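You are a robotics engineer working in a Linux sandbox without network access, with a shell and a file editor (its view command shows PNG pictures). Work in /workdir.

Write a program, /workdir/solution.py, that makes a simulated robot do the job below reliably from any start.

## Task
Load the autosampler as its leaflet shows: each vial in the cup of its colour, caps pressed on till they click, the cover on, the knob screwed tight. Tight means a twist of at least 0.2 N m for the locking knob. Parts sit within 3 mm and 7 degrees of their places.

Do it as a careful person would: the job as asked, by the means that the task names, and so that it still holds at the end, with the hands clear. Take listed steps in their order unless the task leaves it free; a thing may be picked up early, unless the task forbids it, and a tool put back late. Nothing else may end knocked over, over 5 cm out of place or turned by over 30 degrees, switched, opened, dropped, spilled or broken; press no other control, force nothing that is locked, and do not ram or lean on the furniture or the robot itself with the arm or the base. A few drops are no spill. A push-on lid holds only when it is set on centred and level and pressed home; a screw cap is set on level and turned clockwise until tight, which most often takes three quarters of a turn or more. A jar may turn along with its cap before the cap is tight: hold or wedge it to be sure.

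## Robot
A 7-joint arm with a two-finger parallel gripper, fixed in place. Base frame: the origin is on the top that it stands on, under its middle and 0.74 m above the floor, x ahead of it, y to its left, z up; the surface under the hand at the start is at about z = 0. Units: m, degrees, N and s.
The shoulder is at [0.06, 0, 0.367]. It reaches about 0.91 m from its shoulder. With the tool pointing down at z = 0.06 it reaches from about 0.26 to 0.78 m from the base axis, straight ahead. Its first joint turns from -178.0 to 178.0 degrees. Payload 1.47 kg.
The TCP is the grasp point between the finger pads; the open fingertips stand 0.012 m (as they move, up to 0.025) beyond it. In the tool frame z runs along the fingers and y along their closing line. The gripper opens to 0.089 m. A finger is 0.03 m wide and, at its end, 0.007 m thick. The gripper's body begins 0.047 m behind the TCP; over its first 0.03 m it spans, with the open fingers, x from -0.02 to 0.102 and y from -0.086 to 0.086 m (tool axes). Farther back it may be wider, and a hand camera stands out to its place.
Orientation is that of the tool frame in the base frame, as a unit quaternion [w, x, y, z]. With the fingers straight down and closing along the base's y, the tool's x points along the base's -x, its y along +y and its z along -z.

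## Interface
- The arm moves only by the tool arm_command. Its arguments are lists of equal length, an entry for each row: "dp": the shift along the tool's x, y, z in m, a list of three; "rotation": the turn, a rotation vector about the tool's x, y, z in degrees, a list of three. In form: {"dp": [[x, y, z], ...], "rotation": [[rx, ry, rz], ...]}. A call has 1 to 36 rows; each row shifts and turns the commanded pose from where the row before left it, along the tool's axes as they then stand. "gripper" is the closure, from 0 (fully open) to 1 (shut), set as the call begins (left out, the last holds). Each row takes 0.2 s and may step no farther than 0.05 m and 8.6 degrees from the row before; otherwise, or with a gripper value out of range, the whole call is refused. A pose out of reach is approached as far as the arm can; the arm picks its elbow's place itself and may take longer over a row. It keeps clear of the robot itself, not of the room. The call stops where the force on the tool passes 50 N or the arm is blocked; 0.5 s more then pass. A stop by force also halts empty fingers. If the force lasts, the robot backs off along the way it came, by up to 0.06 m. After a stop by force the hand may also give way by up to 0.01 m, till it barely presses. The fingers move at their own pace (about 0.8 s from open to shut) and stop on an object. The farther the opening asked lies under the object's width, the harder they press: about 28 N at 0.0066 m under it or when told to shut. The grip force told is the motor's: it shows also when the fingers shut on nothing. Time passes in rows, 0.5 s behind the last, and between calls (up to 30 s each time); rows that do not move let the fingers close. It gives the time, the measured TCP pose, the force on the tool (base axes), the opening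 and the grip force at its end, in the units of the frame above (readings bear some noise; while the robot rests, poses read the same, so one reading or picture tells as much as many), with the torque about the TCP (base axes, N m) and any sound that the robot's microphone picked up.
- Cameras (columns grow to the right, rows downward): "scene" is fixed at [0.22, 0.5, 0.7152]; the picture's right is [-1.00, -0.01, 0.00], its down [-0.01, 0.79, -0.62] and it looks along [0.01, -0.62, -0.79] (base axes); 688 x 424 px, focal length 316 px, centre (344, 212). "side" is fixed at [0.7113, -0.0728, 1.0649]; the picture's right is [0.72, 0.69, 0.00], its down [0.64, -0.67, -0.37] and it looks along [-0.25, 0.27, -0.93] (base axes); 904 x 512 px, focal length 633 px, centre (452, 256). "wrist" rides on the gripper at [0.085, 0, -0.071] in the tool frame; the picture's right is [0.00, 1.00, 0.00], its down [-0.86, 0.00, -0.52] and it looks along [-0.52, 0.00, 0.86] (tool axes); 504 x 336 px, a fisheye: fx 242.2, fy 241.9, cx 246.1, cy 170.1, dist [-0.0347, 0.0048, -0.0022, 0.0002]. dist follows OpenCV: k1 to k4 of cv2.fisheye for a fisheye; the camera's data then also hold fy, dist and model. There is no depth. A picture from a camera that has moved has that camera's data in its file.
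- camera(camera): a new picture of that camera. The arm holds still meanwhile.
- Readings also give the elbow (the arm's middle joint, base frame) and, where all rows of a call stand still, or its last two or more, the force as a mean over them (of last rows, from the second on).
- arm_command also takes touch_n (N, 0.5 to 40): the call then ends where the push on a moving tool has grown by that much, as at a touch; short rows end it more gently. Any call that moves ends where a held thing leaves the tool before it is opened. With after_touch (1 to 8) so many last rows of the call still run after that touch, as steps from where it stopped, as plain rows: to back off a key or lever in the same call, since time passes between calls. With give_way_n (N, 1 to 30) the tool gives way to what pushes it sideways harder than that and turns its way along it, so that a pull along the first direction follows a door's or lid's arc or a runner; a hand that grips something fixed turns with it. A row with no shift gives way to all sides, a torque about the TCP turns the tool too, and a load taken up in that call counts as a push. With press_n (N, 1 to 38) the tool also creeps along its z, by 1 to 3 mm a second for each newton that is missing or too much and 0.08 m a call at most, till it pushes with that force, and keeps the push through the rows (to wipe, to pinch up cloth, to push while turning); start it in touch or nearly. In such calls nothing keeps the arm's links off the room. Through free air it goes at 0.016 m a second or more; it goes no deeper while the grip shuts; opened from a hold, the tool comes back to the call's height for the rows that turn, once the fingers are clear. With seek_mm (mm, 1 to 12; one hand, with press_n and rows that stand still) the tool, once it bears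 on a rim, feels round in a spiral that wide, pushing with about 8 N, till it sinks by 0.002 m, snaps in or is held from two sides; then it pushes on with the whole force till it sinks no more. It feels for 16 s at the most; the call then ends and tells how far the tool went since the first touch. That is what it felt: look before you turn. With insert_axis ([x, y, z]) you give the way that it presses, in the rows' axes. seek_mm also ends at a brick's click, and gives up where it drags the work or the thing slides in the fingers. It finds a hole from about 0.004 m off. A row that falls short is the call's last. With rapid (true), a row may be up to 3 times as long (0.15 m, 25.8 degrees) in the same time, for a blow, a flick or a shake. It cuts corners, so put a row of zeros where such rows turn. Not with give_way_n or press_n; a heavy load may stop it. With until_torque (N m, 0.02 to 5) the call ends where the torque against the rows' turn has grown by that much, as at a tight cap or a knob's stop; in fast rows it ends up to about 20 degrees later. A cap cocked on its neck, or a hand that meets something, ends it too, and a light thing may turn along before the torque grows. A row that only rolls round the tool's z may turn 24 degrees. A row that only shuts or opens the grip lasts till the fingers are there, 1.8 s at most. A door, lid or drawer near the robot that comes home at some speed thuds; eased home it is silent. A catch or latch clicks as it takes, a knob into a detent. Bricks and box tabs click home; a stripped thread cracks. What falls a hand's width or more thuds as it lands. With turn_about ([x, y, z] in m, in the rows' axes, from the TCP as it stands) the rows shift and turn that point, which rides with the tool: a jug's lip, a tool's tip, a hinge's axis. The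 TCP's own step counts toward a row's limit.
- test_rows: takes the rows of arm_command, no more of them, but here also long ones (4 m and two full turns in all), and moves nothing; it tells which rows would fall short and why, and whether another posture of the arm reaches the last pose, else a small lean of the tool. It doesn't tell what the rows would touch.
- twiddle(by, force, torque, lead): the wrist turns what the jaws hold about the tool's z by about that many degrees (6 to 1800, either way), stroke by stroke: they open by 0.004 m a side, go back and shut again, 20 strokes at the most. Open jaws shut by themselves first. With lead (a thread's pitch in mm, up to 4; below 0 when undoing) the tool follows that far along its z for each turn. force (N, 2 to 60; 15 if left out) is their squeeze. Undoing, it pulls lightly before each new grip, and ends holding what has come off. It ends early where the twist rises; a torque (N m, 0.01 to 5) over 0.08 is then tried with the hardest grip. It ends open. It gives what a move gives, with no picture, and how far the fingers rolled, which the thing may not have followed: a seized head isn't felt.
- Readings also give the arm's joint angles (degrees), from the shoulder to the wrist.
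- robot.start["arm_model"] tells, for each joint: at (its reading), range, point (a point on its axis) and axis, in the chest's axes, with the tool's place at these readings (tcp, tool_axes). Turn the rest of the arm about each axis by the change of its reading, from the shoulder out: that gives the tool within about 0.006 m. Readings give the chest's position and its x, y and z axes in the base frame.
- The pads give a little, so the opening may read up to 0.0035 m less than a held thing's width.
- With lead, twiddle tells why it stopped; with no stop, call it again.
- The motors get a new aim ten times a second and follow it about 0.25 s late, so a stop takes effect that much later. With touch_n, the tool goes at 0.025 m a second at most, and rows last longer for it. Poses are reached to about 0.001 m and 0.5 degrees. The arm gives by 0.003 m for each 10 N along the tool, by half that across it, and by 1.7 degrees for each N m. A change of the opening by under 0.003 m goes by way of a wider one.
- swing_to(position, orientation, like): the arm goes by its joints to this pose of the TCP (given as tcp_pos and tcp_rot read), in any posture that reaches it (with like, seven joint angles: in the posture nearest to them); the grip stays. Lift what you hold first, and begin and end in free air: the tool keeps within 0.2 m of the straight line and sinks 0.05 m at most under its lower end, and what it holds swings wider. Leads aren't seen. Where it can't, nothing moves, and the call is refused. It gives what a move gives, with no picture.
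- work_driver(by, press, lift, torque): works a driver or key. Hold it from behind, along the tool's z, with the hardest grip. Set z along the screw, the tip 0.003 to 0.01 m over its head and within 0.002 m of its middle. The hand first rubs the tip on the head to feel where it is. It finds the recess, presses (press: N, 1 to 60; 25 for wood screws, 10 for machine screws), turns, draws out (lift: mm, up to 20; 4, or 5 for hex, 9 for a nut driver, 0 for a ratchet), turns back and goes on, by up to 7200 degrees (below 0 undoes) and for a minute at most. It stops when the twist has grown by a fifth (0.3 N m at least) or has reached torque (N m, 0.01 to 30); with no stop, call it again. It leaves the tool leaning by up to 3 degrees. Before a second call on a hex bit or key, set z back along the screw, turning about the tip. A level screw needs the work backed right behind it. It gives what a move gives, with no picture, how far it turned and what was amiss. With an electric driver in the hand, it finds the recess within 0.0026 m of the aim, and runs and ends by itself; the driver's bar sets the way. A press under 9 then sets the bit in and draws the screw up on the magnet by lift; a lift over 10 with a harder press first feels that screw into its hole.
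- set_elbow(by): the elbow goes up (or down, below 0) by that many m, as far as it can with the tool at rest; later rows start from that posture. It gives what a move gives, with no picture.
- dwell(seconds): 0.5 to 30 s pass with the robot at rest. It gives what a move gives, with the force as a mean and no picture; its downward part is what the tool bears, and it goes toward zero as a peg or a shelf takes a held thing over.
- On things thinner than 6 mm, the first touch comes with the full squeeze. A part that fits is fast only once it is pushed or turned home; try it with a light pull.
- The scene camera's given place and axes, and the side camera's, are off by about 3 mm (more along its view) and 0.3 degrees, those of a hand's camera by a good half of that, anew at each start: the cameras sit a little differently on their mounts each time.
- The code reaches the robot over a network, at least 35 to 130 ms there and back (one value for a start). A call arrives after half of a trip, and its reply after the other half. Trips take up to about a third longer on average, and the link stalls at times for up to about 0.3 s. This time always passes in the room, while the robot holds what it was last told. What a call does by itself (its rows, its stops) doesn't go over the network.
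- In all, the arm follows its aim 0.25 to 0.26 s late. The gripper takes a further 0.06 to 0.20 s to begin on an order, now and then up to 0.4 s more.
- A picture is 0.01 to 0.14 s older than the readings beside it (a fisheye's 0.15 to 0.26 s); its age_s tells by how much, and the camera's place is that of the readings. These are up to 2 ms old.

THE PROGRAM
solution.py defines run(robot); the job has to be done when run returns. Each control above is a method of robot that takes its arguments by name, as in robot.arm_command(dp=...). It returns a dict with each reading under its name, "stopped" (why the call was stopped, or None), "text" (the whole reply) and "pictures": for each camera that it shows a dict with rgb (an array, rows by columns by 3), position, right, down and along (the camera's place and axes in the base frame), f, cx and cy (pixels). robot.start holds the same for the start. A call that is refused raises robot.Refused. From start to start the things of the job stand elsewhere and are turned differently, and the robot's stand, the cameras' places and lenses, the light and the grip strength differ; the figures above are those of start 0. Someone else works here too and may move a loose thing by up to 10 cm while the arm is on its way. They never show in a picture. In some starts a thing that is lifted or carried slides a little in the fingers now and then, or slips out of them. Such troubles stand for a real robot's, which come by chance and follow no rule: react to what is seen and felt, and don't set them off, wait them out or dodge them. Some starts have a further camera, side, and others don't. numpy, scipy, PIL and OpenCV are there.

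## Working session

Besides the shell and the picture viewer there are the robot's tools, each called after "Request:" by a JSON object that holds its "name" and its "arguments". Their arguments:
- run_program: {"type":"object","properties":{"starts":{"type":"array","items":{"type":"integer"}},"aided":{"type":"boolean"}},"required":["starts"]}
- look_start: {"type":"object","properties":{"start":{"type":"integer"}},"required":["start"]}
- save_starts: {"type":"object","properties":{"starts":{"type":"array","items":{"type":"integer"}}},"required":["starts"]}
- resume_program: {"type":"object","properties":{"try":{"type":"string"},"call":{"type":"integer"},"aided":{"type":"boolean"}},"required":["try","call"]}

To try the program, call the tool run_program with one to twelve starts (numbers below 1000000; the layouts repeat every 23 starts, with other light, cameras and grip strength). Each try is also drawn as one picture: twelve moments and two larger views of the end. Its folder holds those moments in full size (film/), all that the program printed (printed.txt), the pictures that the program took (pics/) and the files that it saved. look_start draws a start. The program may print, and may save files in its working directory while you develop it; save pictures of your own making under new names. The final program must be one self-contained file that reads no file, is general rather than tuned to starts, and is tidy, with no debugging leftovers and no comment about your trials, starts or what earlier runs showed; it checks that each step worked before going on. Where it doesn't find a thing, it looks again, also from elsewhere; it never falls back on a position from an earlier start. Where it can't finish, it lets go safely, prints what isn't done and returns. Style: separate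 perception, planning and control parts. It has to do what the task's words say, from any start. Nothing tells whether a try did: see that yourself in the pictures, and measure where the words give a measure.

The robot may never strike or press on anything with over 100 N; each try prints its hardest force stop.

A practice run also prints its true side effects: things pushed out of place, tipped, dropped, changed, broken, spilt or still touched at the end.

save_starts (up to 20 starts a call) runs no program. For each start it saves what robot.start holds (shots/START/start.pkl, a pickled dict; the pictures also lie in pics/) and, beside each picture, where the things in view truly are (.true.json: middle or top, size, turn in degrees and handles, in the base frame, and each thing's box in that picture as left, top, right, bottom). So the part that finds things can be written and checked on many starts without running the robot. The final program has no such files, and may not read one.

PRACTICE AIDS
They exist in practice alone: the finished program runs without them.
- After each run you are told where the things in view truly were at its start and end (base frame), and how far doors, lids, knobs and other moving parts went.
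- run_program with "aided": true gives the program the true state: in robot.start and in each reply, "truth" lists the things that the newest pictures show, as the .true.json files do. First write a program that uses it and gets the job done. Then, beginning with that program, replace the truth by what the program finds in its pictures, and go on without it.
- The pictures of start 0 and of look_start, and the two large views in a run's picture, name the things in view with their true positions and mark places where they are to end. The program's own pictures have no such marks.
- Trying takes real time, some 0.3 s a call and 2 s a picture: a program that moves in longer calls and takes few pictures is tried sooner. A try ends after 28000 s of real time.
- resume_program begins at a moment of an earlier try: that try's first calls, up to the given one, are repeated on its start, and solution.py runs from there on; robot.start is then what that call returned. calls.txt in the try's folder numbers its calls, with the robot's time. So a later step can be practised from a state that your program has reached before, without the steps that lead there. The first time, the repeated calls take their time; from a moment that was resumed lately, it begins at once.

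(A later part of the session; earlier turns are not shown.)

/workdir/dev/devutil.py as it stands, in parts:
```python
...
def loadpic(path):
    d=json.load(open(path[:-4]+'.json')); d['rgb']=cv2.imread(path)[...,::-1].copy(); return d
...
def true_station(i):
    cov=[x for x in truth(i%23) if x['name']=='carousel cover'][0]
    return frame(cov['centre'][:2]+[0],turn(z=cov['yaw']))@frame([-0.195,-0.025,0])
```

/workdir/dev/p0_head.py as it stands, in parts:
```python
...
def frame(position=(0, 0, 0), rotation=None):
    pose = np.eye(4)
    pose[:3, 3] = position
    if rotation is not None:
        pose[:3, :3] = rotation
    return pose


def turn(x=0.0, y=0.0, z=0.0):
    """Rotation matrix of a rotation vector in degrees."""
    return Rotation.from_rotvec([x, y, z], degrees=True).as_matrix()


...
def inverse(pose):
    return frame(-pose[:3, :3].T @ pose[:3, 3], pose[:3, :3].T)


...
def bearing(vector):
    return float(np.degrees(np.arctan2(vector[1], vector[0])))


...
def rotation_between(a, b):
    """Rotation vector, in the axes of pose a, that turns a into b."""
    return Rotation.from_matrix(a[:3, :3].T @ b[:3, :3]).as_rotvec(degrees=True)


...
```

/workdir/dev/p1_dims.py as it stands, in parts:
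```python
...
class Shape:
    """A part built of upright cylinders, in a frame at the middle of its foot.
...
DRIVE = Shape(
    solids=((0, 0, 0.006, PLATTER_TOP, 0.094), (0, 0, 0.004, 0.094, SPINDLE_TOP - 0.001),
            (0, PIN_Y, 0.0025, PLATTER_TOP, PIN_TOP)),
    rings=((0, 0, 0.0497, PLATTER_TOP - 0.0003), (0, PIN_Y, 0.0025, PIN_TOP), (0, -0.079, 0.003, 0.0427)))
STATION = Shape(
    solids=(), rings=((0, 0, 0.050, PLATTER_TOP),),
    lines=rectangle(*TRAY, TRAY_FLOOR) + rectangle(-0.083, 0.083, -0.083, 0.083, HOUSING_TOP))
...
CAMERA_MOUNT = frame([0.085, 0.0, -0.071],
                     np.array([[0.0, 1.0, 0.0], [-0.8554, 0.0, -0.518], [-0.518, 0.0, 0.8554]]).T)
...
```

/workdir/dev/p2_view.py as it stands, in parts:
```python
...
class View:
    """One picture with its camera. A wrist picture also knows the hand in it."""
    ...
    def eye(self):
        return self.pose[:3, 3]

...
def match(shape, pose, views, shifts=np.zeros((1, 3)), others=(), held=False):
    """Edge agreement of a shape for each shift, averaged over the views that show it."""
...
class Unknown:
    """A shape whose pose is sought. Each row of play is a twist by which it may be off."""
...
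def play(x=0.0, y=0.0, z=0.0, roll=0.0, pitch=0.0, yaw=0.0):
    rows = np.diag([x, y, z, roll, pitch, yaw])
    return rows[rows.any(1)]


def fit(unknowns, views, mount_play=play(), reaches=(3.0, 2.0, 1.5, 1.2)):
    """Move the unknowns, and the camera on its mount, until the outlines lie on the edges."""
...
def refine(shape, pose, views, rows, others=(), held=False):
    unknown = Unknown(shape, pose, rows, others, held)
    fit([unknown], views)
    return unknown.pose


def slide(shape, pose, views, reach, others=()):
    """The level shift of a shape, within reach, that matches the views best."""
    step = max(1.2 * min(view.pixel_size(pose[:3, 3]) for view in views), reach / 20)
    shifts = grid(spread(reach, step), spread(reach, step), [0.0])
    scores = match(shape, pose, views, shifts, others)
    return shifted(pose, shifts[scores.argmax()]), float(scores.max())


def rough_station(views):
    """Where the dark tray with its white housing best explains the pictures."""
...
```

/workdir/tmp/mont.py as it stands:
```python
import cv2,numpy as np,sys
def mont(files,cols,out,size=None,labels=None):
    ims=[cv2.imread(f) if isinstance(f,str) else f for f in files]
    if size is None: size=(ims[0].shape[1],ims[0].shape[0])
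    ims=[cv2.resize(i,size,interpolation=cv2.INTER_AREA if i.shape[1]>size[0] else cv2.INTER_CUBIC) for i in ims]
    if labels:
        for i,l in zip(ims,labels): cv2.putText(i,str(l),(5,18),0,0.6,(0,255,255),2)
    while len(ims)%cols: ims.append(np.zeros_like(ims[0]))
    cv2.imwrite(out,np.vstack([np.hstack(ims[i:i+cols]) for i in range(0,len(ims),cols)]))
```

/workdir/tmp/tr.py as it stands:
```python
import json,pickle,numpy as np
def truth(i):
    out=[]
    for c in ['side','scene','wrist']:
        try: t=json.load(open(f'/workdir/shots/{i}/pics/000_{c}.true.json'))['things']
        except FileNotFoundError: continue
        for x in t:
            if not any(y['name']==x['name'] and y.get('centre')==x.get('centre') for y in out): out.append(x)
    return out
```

View /workdir/tmp/m1.png

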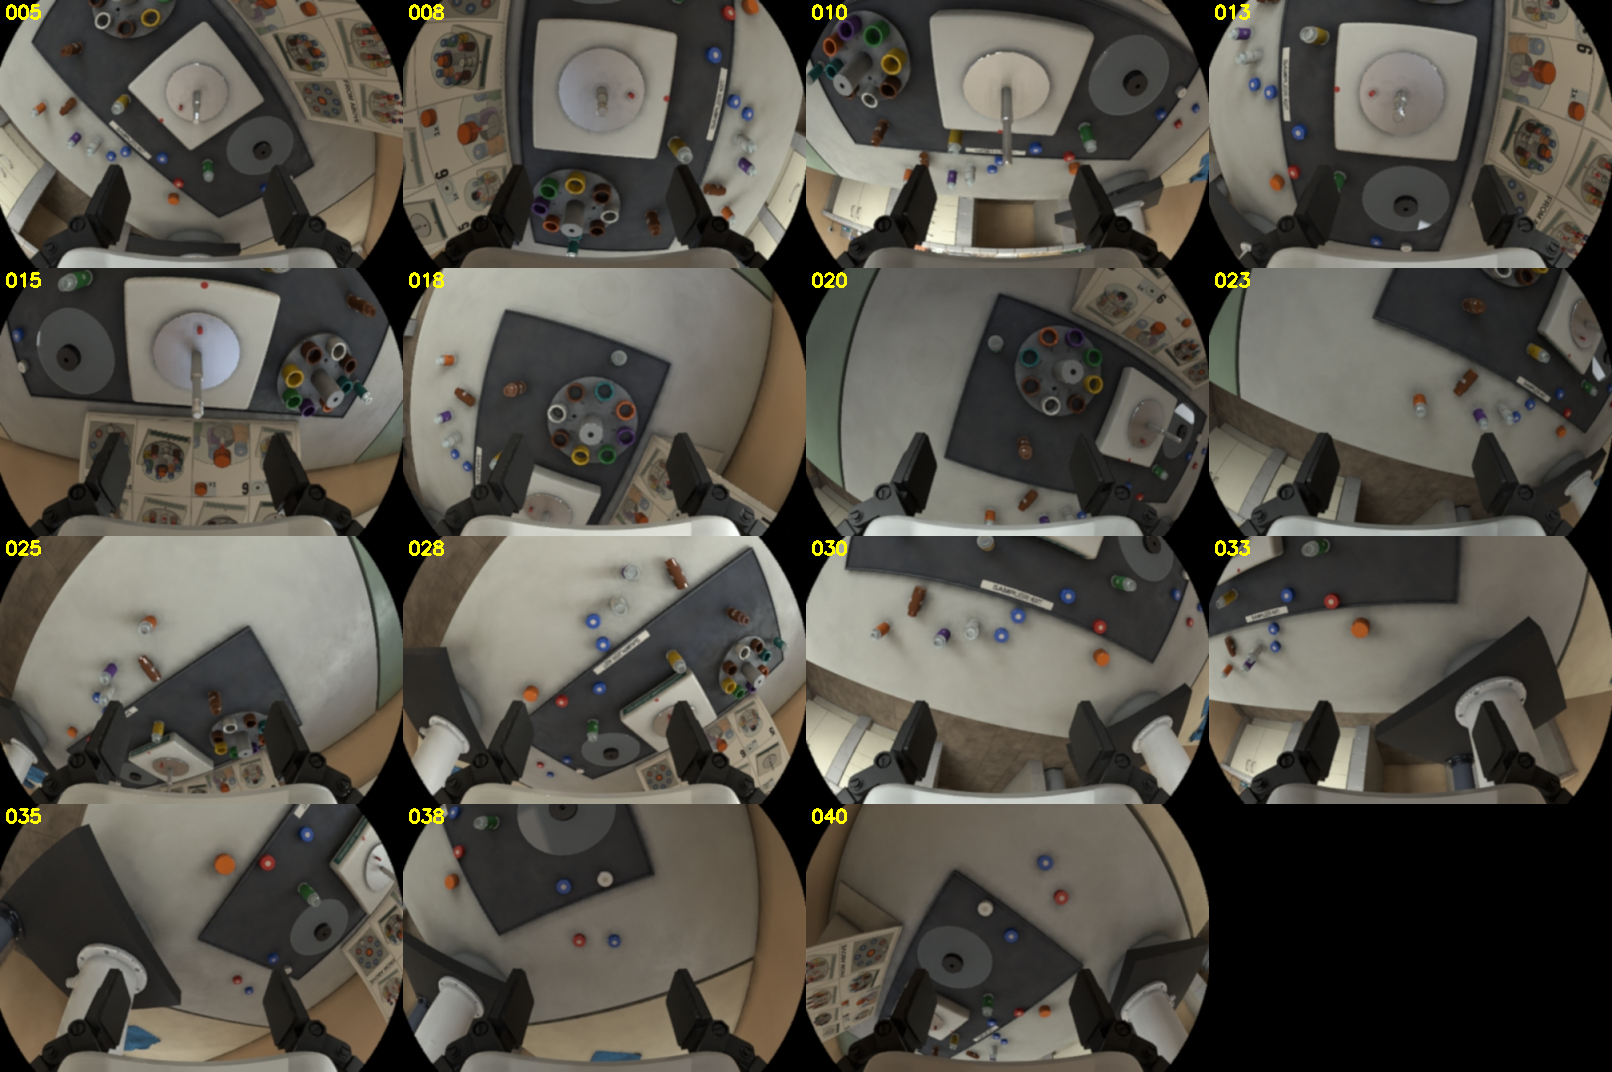

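Request:
{"name": "run_program", "arguments": {"starts": [12,13,14,15,16,17,18,19,20,21,22]}}

```text
start 12: the program ran to its end; ended at 66 s after 32 calls; force stops 0; side effects: none; picture: runs/010_start12/film.png
truly, at the start (base frame, m): vial carousel middle [0.693, 0.136, 0.039], turned 49.0 degrees; blank vial middle [0.457, 0.092, 0.032], turned 47.0 degrees; standard vial middle [0.382, 0.287, 0.026], turned -69.0 degrees; autosampler vial middle [0.313, 0.191, 0.026], turned -20.0 degrees; autosampler vial middle [0.55, 0.116, 0.032], turned -20.0 degrees; autosampler vial middle [0.438, 0.13, 0.032], turned -22.0 degrees; autosampler vial middle [0.576, 0.245, 0.032], turned -58.0 degrees; autosampler vial middle [0.371, 0.2, 0.026], turned -64.0 degrees; standard vial middle [0.554, 0.394, 0.026], turned -21.0 degrees; carousel cover middle [0.392, -0.173, 0.015], turned -135.0 degrees; snap cap middle [0.321, -0.287, 0.012], turned -10.0 degrees; snap cap middle [0.388, 0.093, 0.012], turned 115.0 degrees; snap cap middle [0.363, 0.055, 0.012], turned -68.0 degrees; snap cap middle [0.267, -0.018, 0.012], turned 148.0 degrees; snap cap middle [0.325, -0.379, 0.006], turned 28.0 degrees; snap cap middle [0.273, 0.133, 0.006], turned -117.0 degrees
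truly, at the end (base frame, m): vial carousel middle [0.693, 0.136, 0.039], turned 49.0 degrees; blank vial middle [0.457, 0.092, 0.032], turned 47.0 degrees; standard vial middle [0.382, 0.287, 0.026], turned -69.0 degrees; autosampler vial middle [0.313, 0.191, 0.026], turned -20.0 degrees; autosampler vial middle [0.55, 0.116, 0.032], turned -20.0 degrees; autosampler vial middle [0.438, 0.13, 0.032], turned -22.0 degrees; autosampler vial middle [0.576, 0.245, 0.032], turned -58.0 degrees; autosampler vial middle [0.371, 0.2, 0.026], turned -64.0 degrees; standard vial middle [0.554, 0.394, 0.026], turned -21.0 degrees; carousel cover middle [0.392, -0.173, 0.015], turned -135.0 degrees; snap cap middle [0.321, -0.287, 0.012], turned -10.0 degrees; snap cap middle [0.388, 0.093, 0.012], turned 115.0 degrees; snap cap middle [0.363, 0.055, 0.012], turned -68.0 degrees; snap cap middle [0.267, -0.018, 0.012], turned 148.0 degrees; snap cap middle [0.325, -0.379, 0.006], turned 28.0 degrees; snap cap middle [0.273, 0.133, 0.006], turned -117.0 degrees

start 13: the program ran to its end; ended at 64 s after 32 calls; force stops 0; side effects: none; picture: runs/010_start13/film.png
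truly, at the start (base frame, m): vial carousel middle [0.746, 0.251, 0.039], turned -135.0 degrees; blank vial middle [0.42, 0.47, 0.026], turned -169.0 degrees; standard vial middle [0.494, 0.25, 0.032], turned 130.0 degrees; autosampler vial middle [0.783, 0.37, 0.032], turned 178.0 degrees; autosampler vial middle [0.448, 0.199, 0.032], turned 6.0 degrees; autosampler vial middle [0.379, 0.158, 0.032], turned -137.0 degrees; autosampler vial middle [0.438, 0.365, 0.026], turned 10.0 degrees; autosampler vial middle [0.732, 0.389, 0.032], turned 138.0 degrees; standard vial middle [0.536, 0.464, 0.026], turned -73.0 degrees; carousel cover middle [0.463, -0.032, 0.015], turned -135.0 degrees; snap cap middle [0.263, 0.038, 0.012], turned -120.0 degrees; snap cap middle [0.556, 0.27, 0.012], turned -18.0 degrees; snap cap middle [0.514, 0.292, 0.012], turned 83.0 degrees; snap cap middle [0.279, -0.154, 0.006], turned 81.0 degrees; snap cap middle [0.183, 0.218, 0.006], turned 132.0 degrees; snap cap middle [0.255, 0.236, 0.006], turned -99.0 degrees
truly, at the end (base frame, m): vial carousel middle [0.746, 0.251, 0.039], turned -135.0 degrees; blank vial middle [0.42, 0.47, 0.026], turned -169.0 degrees; standard vial middle [0.494, 0.25, 0.032], turned 130.0 degrees; autosampler vial middle [0.783, 0.37, 0.032], turned 178.0 degrees; autosampler vial middle [0.448, 0.199, 0.032], turned 6.0 degrees; autosampler vial middle [0.379, 0.158, 0.032], turned -137.0 degrees; autosampler vial middle [0.438, 0.365, 0.026], turned 10.0 degrees; autosampler vial middle [0.732, 0.389, 0.032], turned 138.0 degrees; standard vial middle [0.536, 0.464, 0.026], turned -73.0 degrees; carousel cover middle [0.463, -0.032, 0.015], turned -135.0 degrees; snap cap middle [0.263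, 0.038, 0.012], turned -120.0 degrees; snap cap middle [0.556, 0.27, 0.012], turned -18.0 degrees; snap cap middle [0.514, 0.292, 0.012], turned 83.0 degrees; snap cap middle [0.279, -0.154, 0.006], turned 81.0 degrees; snap cap middle [0.183, 0.218, 0.006], turned 132.0 degrees; snap cap middle [0.255, 0.236, 0.006], turned -99.0 degrees

start 14: the program ran to its end; ended at 69 s after 33 calls; force stops 0; side effects: none; picture: runs/010_start14/film.png
truly, at the start (base frame, m): vial carousel middle [0.264, 0.349, 0.039], turned -84.0 degrees; blank vial middle [0.134, 0.329, 0.032], turned -114.0 degrees; standard vial middle [0.357, 0.152, 0.032], turned 136.0 degrees; autosampler vial middle [0.266, 0.011, 0.026], turned 43.0 degrees; autosampler vial middle [0.449, 0.111, 0.026], turned 84.0 degrees; autosampler vial middle [0.361, 0.018, 0.026], turned -17.0 degrees; autosampler vial middle [0.461, 0.067, 0.026], turned 127.0 degrees; autosampler vial middle [0.596, 0.09, 0.026], turned -73.0 degrees; standard vial middle [0.493, 0.142, 0.032], turned -70.0 degrees; carousel cover middle [0.645, 0.35, 0.015], turned 0.0 degrees; snap cap middle [0.661, 0.21, 0.012], turned 36.0 degrees; snap cap middle [0.783, 0.386, 0.012], turned -76.0 degrees; snap cap middle [0.536, 0.182, 0.012], turned 40.0 degrees; snap cap middle [0.586, 0.157, 0.012], turned 69.0 degrees; snap cap middle [0.417, 0.17, 0.012], turned -180.0 degrees; snap cap middle [0.783, 0.196, 0.012], turned -139.0 degrees
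truly, at the end (base frame, m): vial carousel middle [0.264, 0.349, 0.039], turned -84.0 degrees; blank vial middle [0.134, 0.329, 0.032], turned -114.0 degrees; standard vial middle [0.357, 0.152, 0.032], turned 136.0 degrees; autosampler vial middle [0.266, 0.011, 0.026], turned 43.0 degrees; autosampler vial middle [0.449, 0.111, 0.026], turned 84.0 degrees; autosampler vial middle [0.361, 0.018, 0.026], turned -17.0 degrees; autosampler vial middle [0.461, 0.067, 0.026], turned 127.0 degrees; autosampler vial middle [0.596, 0.09, 0.026], turned -73.0 degrees; standard vial middle [0.493, 0.142, 0.032], turned -70.0 degrees; carousel cover middle [0.645, 0.35, 0.015], turned 0.0 degrees; snap cap middle [0.661, 0.21, 0.012], turned 36.0 degrees; snap cap middle [0.783, 0.386, 0.012], turned -76.0 degrees; snap cap middle [0.536, 0.182, 0.012], turned 40.0 degrees; snap cap middle [0.586, 0.157, 0.012], turned 69.0 degrees; snap cap middle [0.417, 0.17, 0.012], turned -180.0 degrees; snap cap middle [0.783, 0.196, 0.012], turned -139.0 degrees

start 15: the program ran to its end; ended at 66 s after 30 calls; force stops 0; side effects: none; picture: runs/010_start15/film.png
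truly, at the start (base frame, m): vial carousel middle [0.705, -0.25, 0.039], turned 180.0 degrees; blank vial middle [0.577, -0.113, 0.032], turned -167.0 degrees; standard vial middle [0.609, -0.052, 0.032], turned 176.0 degrees; autosampler vial middle [0.517, -0.093, 0.032], turned 141.0 degrees; autosampler vial middle [0.6, 0.018, 0.026], turned 125.0 degrees; autosampler vial middle [0.429, -0.082, 0.032], turned -34.0 degrees; autosampler vial middle [0.779, -0.066, 0.032], turned 89.0 degrees; autosampler vial middle [0.719, 0.011, 0.026], turned -132.0 degrees; standard vial middle [0.812, -0.222, 0.032], turned 17.0 degrees; carousel cover middle [0.305, -0.25, 0.015], turned 180.0 degrees; snap cap middle [0.368, 0.086, 0.006], turned -75.0 degrees; snap cap middle [0.107, -0.157, 0.006], turned 79.0 degrees; snap cap middle [0.679, -0.065, 0.012], turned -60.0 degrees; snap cap middle [0.264, -0.136, 0.012], turned -105.0 degrees; snap cap middle [0.308, 0.031, 0.006], turned 153.0 degrees; snap cap middle [0.05, -0.187, 0.006], turned 20.0 degrees
truly, at the end (base frame, m): vial carousel middle [0.705, -0.25, 0.039], turned 180.0 degrees; blank vial middle [0.577, -0.113, 0.032], turned -167.0 degrees; standard vial middle [0.609, -0.052, 0.032], turned 176.0 degrees; autosampler vial middle [0.517, -0.093, 0.032], turned 141.0 degrees; autosampler vial middle [0.6, 0.018, 0.026], turned 125.0 degrees; autosampler vial middle [0.429, -0.082, 0.032], turned -34.0 degrees; autosampler vial middle [0.779, -0.066, 0.032], turned 89.0 degrees; autosampler vial middle [0.719, 0.011, 0.026], turned -132.0 degrees; standard vial middle [0.812, -0.222, 0.032], turned 17.0 degrees; carousel cover middle [0.305, -0.25, 0.015], turned 180.0 degrees; snap cap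 middle [0.368, 0.086, 0.006], turned -75.0 degrees; snap cap middle [0.107, -0.157, 0.006], turned 79.0 degrees; snap cap middle [0.679, -0.065, 0.012], turned -60.0 degrees; snap cap middle [0.264, -0.136, 0.012], turned -105.0 degrees; snap cap middle [0.308, 0.031, 0.006], turned 153.0 degrees; snap cap middle [0.05, -0.187, 0.006], turned 20.0 degrees

start 16: the program ran to its end; ended at 65 s after 32 calls; force stops 0; side effects: none; picture: runs/010_start16/film.png
truly, at the start (base frame, m): vial carousel middle [0.735, 0.242, 0.039], turned -132.0 degrees; blank vial middle [0.446, 0.192, 0.032], turned 62.0 degrees; standard vial middle [0.459, 0.356, 0.026], turned 111.0 degrees; autosampler vial middle [0.659, 0.329, 0.032], turned 79.0 degrees; autosampler vial middle [0.388, 0.306, 0.026], turned 177.0 degrees; autosampler vial middle [0.509, 0.448, 0.026], turned -141.0 degrees; autosampler vial middle [0.635, 0.298, 0.032], turned 141.0 degrees; autosampler vial middle [0.466, 0.41, 0.026], turned -43.0 degrees; standard vial middle [0.622, 0.505, 0.026], turned 41.0 degrees; carousel cover middle [0.463, -0.032, 0.015], turned -135.0 degrees; snap cap middle [0.311, -0.171, 0.006], turned -11.0 degrees; snap cap middle [0.531, 0.291, 0.012], turned 54.0 degrees; snap cap middle [0.413, 0.266, 0.006], turned 44.0 degrees; snap cap middle [0.302, 0.088, 0.012], turned 7.0 degrees; snap cap middle [0.269, -0.031, 0.012], turned 41.0 degrees; snap cap middle [0.496, 0.22, 0.012], turned 150.0 degrees
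truly, at the end (base frame, m): vial carousel middle [0.735, 0.242, 0.039], turned -132.0 degrees; blank vial middle [0.446, 0.192, 0.032], turned 62.0 degrees; standard vial middle [0.459, 0.356, 0.026], turned 111.0 degrees; autosampler vial middle [0.659, 0.329, 0.032], turned 79.0 degrees; autosampler vial middle [0.388, 0.306, 0.026], turned 177.0 degrees; autosampler vial middle [0.509, 0.448, 0.026], turned -141.0 degrees; autosampler vial middle [0.635, 0.298, 0.032], turned 141.0 degrees; autosampler vial middle [0.466, 0.41, 0.026], turned -43.0 degrees; standard vial middle [0.622, 0.505, 0.026], turned 41.0 degrees; carousel cover middle [0.463, -0.032, 0.015], turned -135.0 degrees; snap cap middle [0.311, -0.171, 0.006], turned -11.0 degrees; snap cap middle [0.531, 0.291, 0.012], turned 54.0 degrees; snap cap middle [0.413, 0.266, 0.006], turned 44.0 degrees; snap cap middle [0.302, 0.088, 0.012], turned 7.0 degrees; snap cap middle [0.269, -0.031, 0.012], turned 41.0 degrees; snap cap middle [0.496, 0.22, 0.012], turned 150.0 degrees

start 17: the program ran to its end; ended at 66 s after 32 calls; force stops 0; side effects: none; picture: runs/010_start17/film.png
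truly, at the start (base frame, m): vial carousel middle [0.746, 0.18, 0.039], turned -135.0 degrees; blank vial middle [0.803, 0.281, 0.032], turned 170.0 degrees; standard vial middle [0.609, 0.199, 0.032], turned 118.0 degrees; autosampler vial middle [0.615, 0.296, 0.032], turned 176.0 degrees; autosampler vial middle [0.45, 0.119, 0.032], turned -41.0 degrees; autosampler vial middle [0.344, 0.175, 0.026], turned 142.0 degrees; autosampler vial middle [0.41, 0.246, 0.026], turned -92.0 degrees; autosampler vial middle [0.76, 0.314, 0.032], turned 69.0 degrees; standard vial middle [0.57, 0.396, 0.026], turned -20.0 degrees; carousel cover middle [0.463, -0.103, 0.015], turned -135.0 degrees; snap cap middle [0.274, -0.171, 0.006], turned -173.0 degrees; snap cap middle [0.378, -0.179, 0.012], turned -61.0 degrees; snap cap middle [0.212, -0.156, 0.006], turned 77.0 degrees; snap cap middle [0.342, 0.035, 0.012], turned 0.0 degrees; snap cap middle [0.381, 0.163, 0.006], turned 141.0 degrees; snap cap middle [0.489, 0.217, 0.012], turned -178.0 degrees
truly, at the end (base frame, m): vial carousel middle [0.746, 0.18, 0.039], turned -135.0 degrees; blank vial middle [0.803, 0.281, 0.032], turned 170.0 degrees; standard vial middle [0.609, 0.199, 0.032], turned 118.0 degrees; autosampler vial middle [0.615, 0.296, 0.032], turned 176.0 degrees; autosampler vial middle [0.45, 0.119, 0.032], turned -41.0 degrees; autosampler vial middle [0.344, 0.175, 0.026], turned 142.0 degrees; autosampler vial middle [0.41, 0.246, 0.026], turned -92.0 degrees; autosampler vial middle [0.76, 0.314, 0.032], turned 69.0 degrees; standard vial middle [0.57, 0.396, 0.026], turned -20.0 degrees; carousel cover middle [0.463, -0.103, 0.015], turned -135.0 degrees; snap cap middle [0.274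, -0.171, 0.006], turned -173.0 degrees; snap cap middle [0.378, -0.179, 0.012], turned -61.0 degrees; snap cap middle [0.212, -0.156, 0.006], turned 77.0 degrees; snap cap middle [0.342, 0.035, 0.012], turned 0.0 degrees; snap cap middle [0.381, 0.163, 0.006], turned 141.0 degrees; snap cap middle [0.489, 0.217, 0.012], turned -178.0 degrees

start 18: the program ran to its end; ended at 65 s after 32 calls; force stops 0; side effects: none; picture: runs/010_start18/film.png
truly, at the start (base frame, m): vial carousel middle [0.746, 0.18, 0.039], turned -135.0 degrees; blank vial middle [0.56, 0.194, 0.032], turned 120.0 degrees; standard vial middle [0.682, 0.369, 0.032], turned -116.0 degrees; autosampler vial middle [0.451, 0.352, 0.026], turned -90.0 degrees; autosampler vial middle [0.59, 0.3, 0.032], turned -73.0 degrees; autosampler vial middle [0.496, 0.218, 0.032], turned 67.0 degrees; autosampler vial middle [0.79, 0.312, 0.032], turned 24.0 degrees; autosampler vial middle [0.56, 0.395, 0.026], turned -87.0 degrees; standard vial middle [0.529, 0.167, 0.032], turned 15.0 degrees; carousel cover middle [0.463, -0.103, 0.015], turned -135.0 degrees; snap cap middle [0.463, 0.172, 0.012], turned 173.0 degrees; snap cap middle [0.419, 0.14, 0.012], turned 17.0 degrees; snap cap middle [0.418, 0.256, 0.006], turned 11.0 degrees; snap cap middle [0.205, -0.121, 0.006], turned 170.0 degrees; snap cap middle [0.46, 0.101, 0.012], turned -9.0 degrees; snap cap middle [0.375, 0.071, 0.012], turned 72.0 degrees
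truly, at the end (base frame, m): vial carousel middle [0.746, 0.18, 0.039], turned -135.0 degrees; blank vial middle [0.56, 0.194, 0.032], turned 120.0 degrees; standard vial middle [0.682, 0.369, 0.032], turned -116.0 degrees; autosampler vial middle [0.451, 0.352, 0.026], turned -90.0 degrees; autosampler vial middle [0.59, 0.3, 0.032], turned -73.0 degrees; autosampler vial middle [0.496, 0.218, 0.032], turned 67.0 degrees; autosampler vial middle [0.79, 0.312, 0.032], turned 24.0 degrees; autosampler vial middle [0.56, 0.395, 0.026], turned -87.0 degrees; standard vial middle [0.529, 0.167, 0.032], turned 15.0 degrees; carousel cover middle [0.463, -0.103, 0.015], turned -135.0 degrees; snap cap middle [0.463, 0.172, 0.012], turned 173.0 degrees; snap cap middle [0.419, 0.14, 0.012], turned 17.0 degrees; snap cap middle [0.418, 0.256, 0.006], turned 11.0 degrees; snap cap middle [0.205, -0.121, 0.006], turned 170.0 degrees; snap cap middle [0.46, 0.101, 0.012], turned -9.0 degrees; snap cap middle [0.375, 0.071, 0.012], turned 72.0 degrees

start 19: the program ran to its end; ended at 69 s after 32 calls; force stops 0; side effects: none; picture: runs/010_start19/film.png
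truly, at the start (base frame, m): vial carousel middle [0.675, 0.109, 0.039], turned -135.0 degrees; blank vial middle [0.509, 0.322, 0.026], turned 48.0 degrees; standard vial middle [0.64, 0.23, 0.032], turned 31.0 degrees; autosampler vial middle [0.372, 0.254, 0.026], turned 117.0 degrees; autosampler vial middle [0.431, 0.128, 0.032], turned 74.0 degrees; autosampler vial middle [0.419, 0.209, 0.026], turned 138.0 degrees; autosampler vial middle [0.607, 0.293, 0.032], turned -16.0 degrees; autosampler vial middle [0.467, 0.105, 0.032], turned -46.0 degrees; standard vial middle [0.498, 0.188, 0.032], turned 54.0 degrees; carousel cover middle [0.392, -0.173, 0.015], turned -135.0 degrees; snap cap middle [0.309, -0.104, 0.012], turned -9.0 degrees; snap cap middle [0.385, 0.098, 0.012], turned 54.0 degrees; snap cap middle [0.348, 0.174, 0.006], turned -107.0 degrees; snap cap middle [0.098, -0.187, 0.006], turned 1.0 degrees; snap cap middle [0.344, 0.001, 0.012], turned -50.0 degrees; snap cap middle [0.376, 0.037, 0.012], turned -67.0 degrees
truly, at the end (base frame, m): vial carousel middle [0.675, 0.109, 0.039], turned -135.0 degrees; blank vial middle [0.509, 0.322, 0.026], turned 48.0 degrees; standard vial middle [0.64, 0.23, 0.032], turned 31.0 degrees; autosampler vial middle [0.372, 0.254, 0.026], turned 117.0 degrees; autosampler vial middle [0.431, 0.128, 0.032], turned 74.0 degrees; autosampler vial middle [0.419, 0.209, 0.026], turned 138.0 degrees; autosampler vial middle [0.607, 0.293, 0.032], turned -16.0 degrees; autosampler vial middle [0.467, 0.105, 0.032], turned -46.0 degrees; standard vial middle [0.498, 0.188, 0.032], turned 54.0 degrees; carousel cover middle [0.392, -0.173, 0.015], turned -135.0 degrees; snap cap middle [0.309, -0.104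, 0.012], turned -9.0 degrees; snap cap middle [0.385, 0.098, 0.012], turned 54.0 degrees; snap cap middle [0.348, 0.174, 0.006], turned -107.0 degrees; snap cap middle [0.098, -0.187, 0.006], turned 1.0 degrees; snap cap middle [0.344, 0.001, 0.012], turned -50.0 degrees; snap cap middle [0.376, 0.037, 0.012], turned -67.0 degrees

start 20: the program ran to its end; ended at 66 s after 30 calls; force stops 0; side effects: none; picture: runs/010_start20/film.png
truly, at the start (base frame, m): vial carousel middle [0.655, -0.4, 0.039], turned 180.0 degrees; blank vial middle [0.396, -0.242, 0.032], turned -116.0 degrees; standard vial middle [0.671, -0.065, 0.026], turned -86.0 degrees; autosampler vial middle [0.537, -0.202, 0.032], turned -172.0 degrees; autosampler vial middle [0.614, -0.158, 0.026], turned 173.0 degrees; autosampler vial middle [0.745, -0.264, 0.032], turned -104.0 degrees; autosampler vial middle [0.491, -0.137, 0.026], turned -60.0 degrees; autosampler vial middle [0.644, -0.235, 0.032], turned -98.0 degrees; standard vial middle [0.486, -0.237, 0.032], turned -4.0 degrees; carousel cover middle [0.255, -0.4, 0.015], turned -180.0 degrees; snap cap middle [0.341, -0.201, 0.012], turned 130.0 degrees; snap cap middle [0.448, -0.198, 0.012], turned 99.0 degrees; snap cap middle [0.042, -0.236, 0.006], turned -20.0 degrees; snap cap middle [0.4, -0.129, 0.006], turned -85.0 degrees; snap cap middle [0.071, -0.497, 0.006], turned 2.0 degrees; snap cap middle [0.275, -0.064, 0.006], turned 21.0 degrees
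truly, at the end (base frame, m): vial carousel middle [0.655, -0.4, 0.039], turned 180.0 degrees; blank vial middle [0.396, -0.242, 0.032], turned -116.0 degrees; standard vial middle [0.671, -0.065, 0.026], turned -86.0 degrees; autosampler vial middle [0.537, -0.202, 0.032], turned -172.0 degrees; autosampler vial middle [0.614, -0.158, 0.026], turned 173.0 degrees; autosampler vial middle [0.745, -0.264, 0.032], turned -104.0 degrees; autosampler vial middle [0.491, -0.137, 0.026], turned -60.0 degrees; autosampler vial middle [0.644, -0.235, 0.032], turned -98.0 degrees; standard vial middle [0.486, -0.237, 0.032], turned -4.0 degrees; carousel cover middle [0.255, -0.4, 0.015], turned -180.0 degrees; snap cap middle [0.341, -0.201, 0.012], turned 130.0 degrees; snap cap middle [0.448, -0.198, 0.012], turned 99.0 degrees; snap cap middle [0.042, -0.236, 0.006], turned -20.0 degrees; snap cap middle [0.4, -0.129, 0.006], turned -85.0 degrees; snap cap middle [0.071, -0.497, 0.006], turned 2.0 degrees; snap cap middle [0.275, -0.064, 0.006], turned 21.0 degrees

start 21: the program ran to its end; ended at 66 s after 30 calls; force stops 0; side effects: none; picture: runs/010_start21/film.png
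truly, at the start (base frame, m): vial carousel middle [0.675, 0.322, 0.039], turned -135.0 degrees; blank vial middle [0.612, 0.416, 0.032], turned 1.0 degrees; standard vial middle [0.462, 0.528, 0.026], turned -83.0 degrees; autosampler vial middle [0.634, 0.498, 0.032], turned -124.0 degrees; autosampler vial middle [0.342, 0.372, 0.026], turned -109.0 degrees; autosampler vial middle [0.434, 0.318, 0.032], turned 46.0 degrees; autosampler vial middle [0.512, 0.365, 0.032], turned 135.0 degrees; autosampler vial middle [0.734, 0.417, 0.032], turned -33.0 degrees; standard vial middle [0.343, 0.258, 0.032], turned 139.0 degrees; carousel cover middle [0.392, 0.039, 0.015], turned -135.0 degrees; snap cap middle [0.409, 0.35, 0.012], turned -88.0 degrees; snap cap middle [0.149, 0.148, 0.006], turned -165.0 degrees; snap cap middle [0.416, 0.466, 0.006], turned -59.0 degrees; snap cap middle [0.385, 0.3, 0.012], turned -129.0 degrees; snap cap middle [0.197, 0.205, 0.006], turned -110.0 degrees; snap cap middle [0.289, 0.192, 0.012], turned 159.0 degrees
truly, at the end (base frame, m): vial carousel middle [0.675, 0.322, 0.039], turned -135.0 degrees; blank vial middle [0.612, 0.416, 0.032], turned 1.0 degrees; standard vial middle [0.462, 0.528, 0.026], turned -83.0 degrees; autosampler vial middle [0.634, 0.498, 0.032], turned -124.0 degrees; autosampler vial middle [0.342, 0.372, 0.026], turned -109.0 degrees; autosampler vial middle [0.434, 0.318, 0.032], turned 46.0 degrees; autosampler vial middle [0.512, 0.365, 0.032], turned 135.0 degrees; autosampler vial middle [0.734, 0.417, 0.032], turned -33.0 degrees; standard vial middle [0.343, 0.258, 0.032], turned 139.0 degrees; carousel cover middle [0.392, 0.039, 0.015], turned -135.0 degrees; snap cap middle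 [0.409, 0.35, 0.012], turned -88.0 degrees; snap cap middle [0.149, 0.148, 0.006], turned -165.0 degrees; snap cap middle [0.416, 0.466, 0.006], turned -59.0 degrees; snap cap middle [0.385, 0.3, 0.012], turned -129.0 degrees; snap cap middle [0.197, 0.205, 0.006], turned -110.0 degrees; snap cap middle [0.289, 0.192, 0.012], turned 159.0 degrees

start 22: the program ran to its end; ended at 63 s after 30 calls; force stops 0; side effects: none; picture: runs/010_start22/film.png
truly, at the start (base frame, m): vial carousel middle [0.705, -0.35, 0.039], turned 180.0 degrees; blank vial middle [0.654, -0.176, 0.032], turned 35.0 degrees; standard vial middle [0.752, -0.078, 0.026], turned -79.0 degrees; autosampler vial middle [0.646, -0.221, 0.032], turned -131.0 degrees; autosampler vial middle [0.365, -0.168, 0.032], turned 62.0 degrees; autosampler vial middle [0.257, -0.07, 0.026], turned 16.0 degrees; autosampler vial middle [0.83, -0.303, 0.032], turned -72.0 degrees; autosampler vial middle [0.438, -0.206, 0.032], turned 54.0 degrees; standard vial middle [0.5, -0.058, 0.026], turned 174.0 degrees; carousel cover middle [0.305, -0.35, 0.015], turned 180.0 degrees; snap cap middle [0.518, -0.145, 0.012], turned -133.0 degrees; snap cap middle [0.309, -0.216, 0.012], turned -78.0 degrees; snap cap middle [0.257, 0.017, 0.006], turned 137.0 degrees; snap cap middle [0.388, -0.044, 0.006], turned -118.0 degrees; snap cap middle [0.528, -0.204, 0.012], turned -120.0 degrees; snap cap middle [0.06, -0.254, 0.006], turned -157.0 degrees
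truly, at the end (base frame, m): vial carousel middle [0.705, -0.35, 0.039], turned 180.0 degrees; blank vial middle [0.654, -0.176, 0.032], turned 35.0 degrees; standard vial middle [0.752, -0.078, 0.026], turned -79.0 degrees; autosampler vial middle [0.646, -0.221, 0.032], turned -131.0 degrees; autosampler vial middle [0.365, -0.168, 0.032], turned 62.0 degrees; autosampler vial middle [0.257, -0.07, 0.026], turned 16.0 degrees; autosampler vial middle [0.83, -0.303, 0.032], turned -72.0 degrees; autosampler vial middle [0.438, -0.206, 0.032], turned 54.0 degrees; standard vial middle [0.5, -0.058, 0.026], turned 174.0 degrees; carousel cover middle [0.305, -0.35, 0.015], turned 180.0 degrees; snap cap middle [0.518, -0.145, 0.012], turned -133.0 degrees; snap cap middle [0.309, -0.216, 0.012], turned -78.0 degrees; snap cap middle [0.257, 0.017, 0.006], turned 137.0 degrees; snap cap middle [0.388, -0.044, 0.006], turned -118.0 degrees; snap cap middle [0.528, -0.204, 0.012], turned -120.0 degrees; snap cap middle [0.06, -0.254, 0.006], turned -157.0 degrees
```

```bash
cd /workdir; mkdir -p data; for d in runs/009_start* runs/010_start*; do n=${d##*start}; mkdir -p data/s$n; cp $d/pics/* $d/log.txt $d/views.jsonl data/s$n/; done; du -sh data; cat tmp/t3.py tmp/t4.py; cat data/s6/005_wrist.json
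```

```text
100M	data
exec(open('/workdir/dev/devutil.py').read())
D='runs/004_start0/pics/'
V={n:View(loadpic(D+f'{n:03d}_wrist.png'),0.089) for n in (6,9,13,17,20,24,27,32,35,41,44,48,51,57,61)}
dr=Unknown(DRIVE,frame([0.45,0.325,0]),play(.003,.003,.002,yaw=2)); ca=Unknown(CAROUSEL,frame([0.245,0.35,0.006]),play(.003,.003,.002,yaw=2))
vs=[V[n] for n in (6,9,13,17,20,24,27,32)]
t=time.time()
fit([dr,ca],vs,play(.002,.002,.002,.2,.2,.2),reaches=(3,3,2,1.5,1.2,1.2))
M=inverse(vs[0].given)@vs[0].pose
print(time.time()-t,dr.pose[:3,3],bearing(dr.pose[:2,0]),ca.pose[:3,3],bearing(ca.pose[:2,0]),'mount',CAMERA_MOUNT[:3,:3]@M[:3,3]*1e3,rotation_between(np.eye(4),M))
for v in V.values(): v.pose=v.given@M
for n in (6,9,13,17,20,24,27,32):
    v=V[n]; o=[]
    for u in (dr,ca):
        p=refine(u.shape,u.pose,[v],play(.003,.003,0,yaw=2)); o+=[np.round((p-u.pose)[:2,3]*1e3,2),round(match(u.shape,u.pose,[v])[0],2)]
    print(n,*o)
def ringfit(pose,x,y,r,z,views,solids=(),fixz=False):
    from scipy.optimize import least_squares
    x0=np.array([r,z])
    for reach in (2,1.5,1.2):
        obs=[]
        for v in views:
            s=Shape(solids=(),rings=((x,y,x0[0],x0[1]),))
            pts,nr,_=outline(s,pose,v)
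            if len(pts)<3: continue
            keep=~behind_solids(pts,apply(inverse(pose),v.eye),solids,-0.0008); pts,nr=pts[keep],nr[keep]
            if len(pts)<3: continue
            px=v.project(apply(pose,pts)); o,w=nearest_edges(v,px,nr,reach); obs.append((v,unit((pts-(x,y,0))*(1,1,0)),nr,px+o[:,None]*nr,w))
        f=lambda a:np.concatenate([((v.project(apply(pose,(x,y,a[1]))+a[0]*u@pose[:3,:3].T)-e)*n).sum(1)*np.sqrt(w) for v,u,n,e,w in obs]+[[(a[1]-z)*(1e6 if fixz else 0)]])
        x0=least_squares(f,x0,loss='cauchy',f_scale=0.3,x_scale=1e-3).x
    return np.round(x0*1e3,2),round(float(np.median(abs(f(x0)))),2)
cv=[V[n] for n in (20,24,27,6,9,13)]
for r in DRIVE.rings: print('drive',r,ringfit(dr.pose,*r,vs[:4],DRIVE.solids))
print('tip',ringfit(dr.pose,0,0,.0035,.144,vs[:4]))
for r in CAROUSEL.rings[:8]+((0,0,.072,.008),(0,0,.078,.008),(0,-.032,.003,.008)): print('car',np.round(r,4),ringfit(ca.pose,*r,cv,CAROUSEL.solids))
items=[(DRIVE,dr.pose),(CAROUSEL,ca.pose)]
for name,s,p,ns in [('cover',COVER,(0.645,0.35,0.006),(35,32,6,9,13,44)),('knob',KNOB,(0.742,0.167,.006),(41,44,32)),('cap',CAP,(0.513,0.199,.006),(44,48,57,17)),('red',CAP,(0.36,0.159,.006),(57,61,17)),('green',VIAL,(0.442,0.055,0),(51,48,61,17)),('purple',VIAL,(0.335,0.024,0),(51,61)),('brown',VIAL,(0.372,0.205,0.006),(57,61,17)),('blank',VIAL,(0.526,0.092,0),(44,48,51,17)),('yellow',VIAL,(0.131,0.327,0.006),(20,24,27))]:
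    w=[V[n] for n in ns]; P,_=slide(s,frame(p),w,0.006); P=refine(s,P,w,play(.002,.002)); items.append((s,P))
    print(name,P[:3,3],[round(match(s,P,[v])[0],2) for v in w],[ringfit(P,*r,w,s.solids) for r in s.rings])
mont([draw(V[n],items,2) for n in (13,24,35,41,44,51)],2,'tmp/m1.png')
exec(open('/workdir/dev/devutil.py').read())
im=np.full((700,1200,3),255,np.uint8); px=lambda p:(int(600+p[0]*1000),int(200-p[1]*1000))
cv2.rectangle(im,px((TRAY[0],TRAY[2])),px((TRAY[1],TRAY[3])),(0,0,0)); cv2.rectangle(im,px((-.085,-.085)),px((.085,.085)),(0,0,0))
for i in range(23):
    S=inverse(true_station(i)); T=truth(i); P=[]
    for x in T:
        p=apply(S,x['centre']); col={'snap cap':(255,0,0),'vial carousel':(0,160,0),'carousel cover':(0,0,0)}.get(x['name'],(0,0,255))
        cv2.circle(im,px(p),6,col,1)
        if 'carousel' not in x['name']: P.append(x['centre'][:2])
    P=np.array(P); d=np.linalg.norm(P[:,None]-P,axis=-1)+np.eye(len(P)); r=np.hypot(P[:,0]-0.06,P[:,1])
    cv2.putText(im,str(i),px(apply(S,[0.06,0,0])),0,0.4,(0,100,100))
    print(i,'mindist',d.min().round(3),'r',np.sort(r)[[0,1,-3,-2,-1]].round(3),'near',P[r.argmin()])
ims=[]
for i in (1,2,3,5,6,9,12,15,19,21):
    v=View(pickle.load(open(f'shots/{i}/start.pkl','rb'))['pictures']['scene'])
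    g=grid(np.arange(0.3,-0.3,-0.0025),np.arange(-0.3,0.3,0.0025),[0.1])[:,[1,0,2]]; t=sample(v.rgb,v.project(g)).reshape(240,240,3)[...,::-1].astype(np.uint8).copy()
    cv2.rectangle(t,(int((-.14+.3)*400),int((.3-.21)*400)),(int((.14+.3)*400),int((.3+.13)*400)),(0,255,255)); cv2.putText(t,str(i),(5,15),0,0.5,(0,255,255)); ims.append(t)
cv2.imwrite('tmp/m1.png',np.vstack([im,np.hstack(ims[:5]),np.hstack(ims[5:])]))
a,b=truth(8),truth(31)
print([x['centre'] for x in a if x['centre'] not in [y['centre'] for y in b]],[x['centre'] for x in b if x['centre'] not in [y['centre'] for y in a]])
{"position": [0.686, 0.0602, 0.3425], "right": [0.0976, -0.9952, -0.0069], "down": [-0.8488, -0.0869, 0.5216], "along": [-0.5197, -0.0452, -0.8532], "f": 242.2, "cx": 246.1, "cy": 170.1, "fy": 241.9, "dist": [-0.0347, 0.0048, -0.0022, 0.0002], "model": "fisheye", "age_s": 0.173}
```

```bash
cd /workdir; cat >> dev/devutil.py <<'E'
def load_run(d):
    meta=[json.loads(l) for l in open(d+'/views.jsonl')]
    p=d+'/pics' if os.path.isdir(d+'/pics') else d
    f=sorted(glob.glob(p+'/*wrist.png'))
    if f and f[0].endswith('000_wrist.png'): f=f[1:]
    V=[View(loadpic(x),m['gap'],np.array(m['mount'])) for x,m in zip(f,meta)]
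    return V
def start_views(i):
    return [View(loadpic(x),0.089 if 'wrist' in x else None) for x in sorted(glob.glob(f'/workdir/data/s{i}/000_*.png'))]
E
cat > tmp/c1.py <<'E'
exec(open('/workdir/dev/devutil.py').read())
out={}
for i in range(23):
    V=load_run(f'data/s{i}'); st=rough_station(start_views(i)); T=true_station(i); t=time.time()
    vs=V[:5]
    best=max((slide(STATION,st@frame(rotation=turn(z=a)),vs[:1],0.016) for a in (-3,-1.5,0,1.5,3)),key=lambda r:r[1])
    st=refine(STATION,best[0],vs[:1],play(.003,.003,yaw=1.5))
    dr=Unknown(DRIVE,st,play(.003,.003,yaw=2)); tr=Unknown(Shape((),(),STATION.lines[4:]),st,play(.003,.003,yaw=2))
    fit([dr],vs,play(.002,.002,.002,.2,.2,.2),reaches=(4,3,3,2,1.5,1.2,1.2))
    M=inverse(vs[0].given)@vs[0].pose
    e=inverse(T)@dr.pose
    res=[(refine(DRIVE,dr.pose,[v],play(.003,.003))-dr.pose)[:2,3]*1e3 for v in vs]
    print(i,round(time.time()-t,1),round(best[1],2),'err',np.round(e[:2,3]*1e3,2),round(bearing(e[:2,0]),2),'st',round(bearing((inverse(T)@st)[:2,0]),2),'mount',np.round(CAMERA_MOUNT[:3,:3]@M[:3,3]*1e3,2),np.round(rotation_between(np.eye(4),M),2),'res',np.round(np.abs(res).max(),2),round(match(DRIVE,dr.pose,vs)[0],2))
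    out[i]=(dr.pose,M)
pickle.dump(out,open('tmp/cal.pkl','wb'))
E
python3 tmp/c1.py
```

```text
0 0.2 0.89 err [0.92 0.26] 0.49 st 0.18 mount [ 1.87  0.27 -1.89] [ 0.16 -0.11 -0.1 ] res 0.48 0.64
1 0.2 0.88 err [-0.7   0.82] -0.28 st -0.23 mount [ 2.8   0.17 -3.68] [ 0.1  -0.08 -0.  ] res 0.57 0.65
2 0.2 0.83 err [ 0.34 -0.61] -0.16 st 0.14 mount [ 0.26  0.76 -2.1 ] [0.03 0.06 0.05] res 0.25 0.73
3 0.2 0.88 err [-0.82 -0.05] -0.41 st -0.21 mount [ 1.14  1.   -2.4 ] [ 0.02 -0.08 -0.15] res 0.16 0.79
4 0.2 0.85 err [-1.12  0.22] -0.4 st -0.01 mount [-0.51  0.03 -1.9 ] [-0.01  0.12  0.  ] res 0.18 0.78
5 0.2 0.89 err [ 0.78 -0.53] 0.27 st 0.01 mount [ 0.51  1.73 -4.68] [-0.    0.02 -0.03] res 0.29 0.66
6 0.2 0.87 err [-0.25  0.79] -0.2 st -0.3 mount [ 0.19  0.5  -2.99] [-0.03  0.02 -0.08] res 0.33 0.74
7 0.2 0.85 err [0.11 0.44] -0.27 st -0.11 mount [ 1.35 -0.27 -3.87] [ 0.05 -0.06 -0.03] res 0.48 0.62
8 0.2 0.88 err [-1.03  0.36] -0.25 st -0.13 mount [ 1.3  -1.15 -2.75] [-0.07  0.09 -0.01] res 0.36 0.7
9 0.2 0.89 err [0.63 0.31] -0.12 st 0.14 mount [-0.8   1.09 -2.87] [-0.06  0.1   0.03] res 0.15 0.78
10 0.2 0.87 err [0.49 0.26] 0.14 st 0.26 mount [-1.23  1.32 -1.62] [ 0.14  0.15 -0.01] res 0.37 0.66
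11 0.2 0.86 err [-0.85  0.81] 0.03 st 0.4 mount [ 0.93  1.52 -0.55] [0.14 0.19 0.01] res 0.32 0.8
12 0.2 0.88 err [-1.01  1.35] -4.28 st -0.16 mount [ 0.81  0.96 -3.4 ] [-0.04  0.1   0.02] res 0.55 0.61
13 0.2 0.82 err [ 0.15 -0.81] -0.06 st 0.71 mount [-0.98  1.33 -0.09] [-0.02  0.01 -0.01] res 0.16 0.73
14 0.2 0.88 err [-2.13 -0.7 ] 0.8 st -0.01 mount [ 0.98  0.74 -2.69] [ 0.01 -0.03 -0.04] res 1.16 0.66
15 0.2 0.86 err [0.81 0.04] -0.25 st 0.25 mount [-2.64  0.24  0.56] [-0.1   0.07 -0.04] res 0.25 0.75
16 0.2 0.84 err [-0.76  0.53] -0.05 st 0.34 mount [ 0.87 -0.53 -1.37] [0.13 0.18 0.05] res 0.39 0.78
17 0.2 0.9 err [0.42 0.65] -0.12 st -0.1 mount [ 0.77  0.98 -4.35] [-0.02  0.09 -0.03] res 0.18 0.78
18 0.2 0.85 err [ 0.34 -0.83] 0.07 st 0.15 mount [ 0.72  0.51 -1.31] [ 0.    0.   -0.09] res 0.82 0.63
19 0.2 0.91 err [0.9 0.3] 0.11 st 0.01 mount [ 0.97  0.57 -3.96] [-0.07  0.05 -0.09] res 0.14 0.8
20 0.2 0.82 err [-0.79 -0.62] -0.06 st -0.14 mount [ 2.82 -0.15 -3.32] [-0.    0.02 -0.04] res 0.39 0.67
21 0.2 0.85 err [0.54 0.65] -0.57 st -0.05 mount [ 0.71 -1.64 -5.45] [0.05 0.02 0.02] res 0.56 0.68
22 0.2 0.91 err [-0.59 -0.41] -0.36 st -0.15 mount [ 2.18  1.05 -3.69] [0.16 0.33 0.07] res 0.27 0.81
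```

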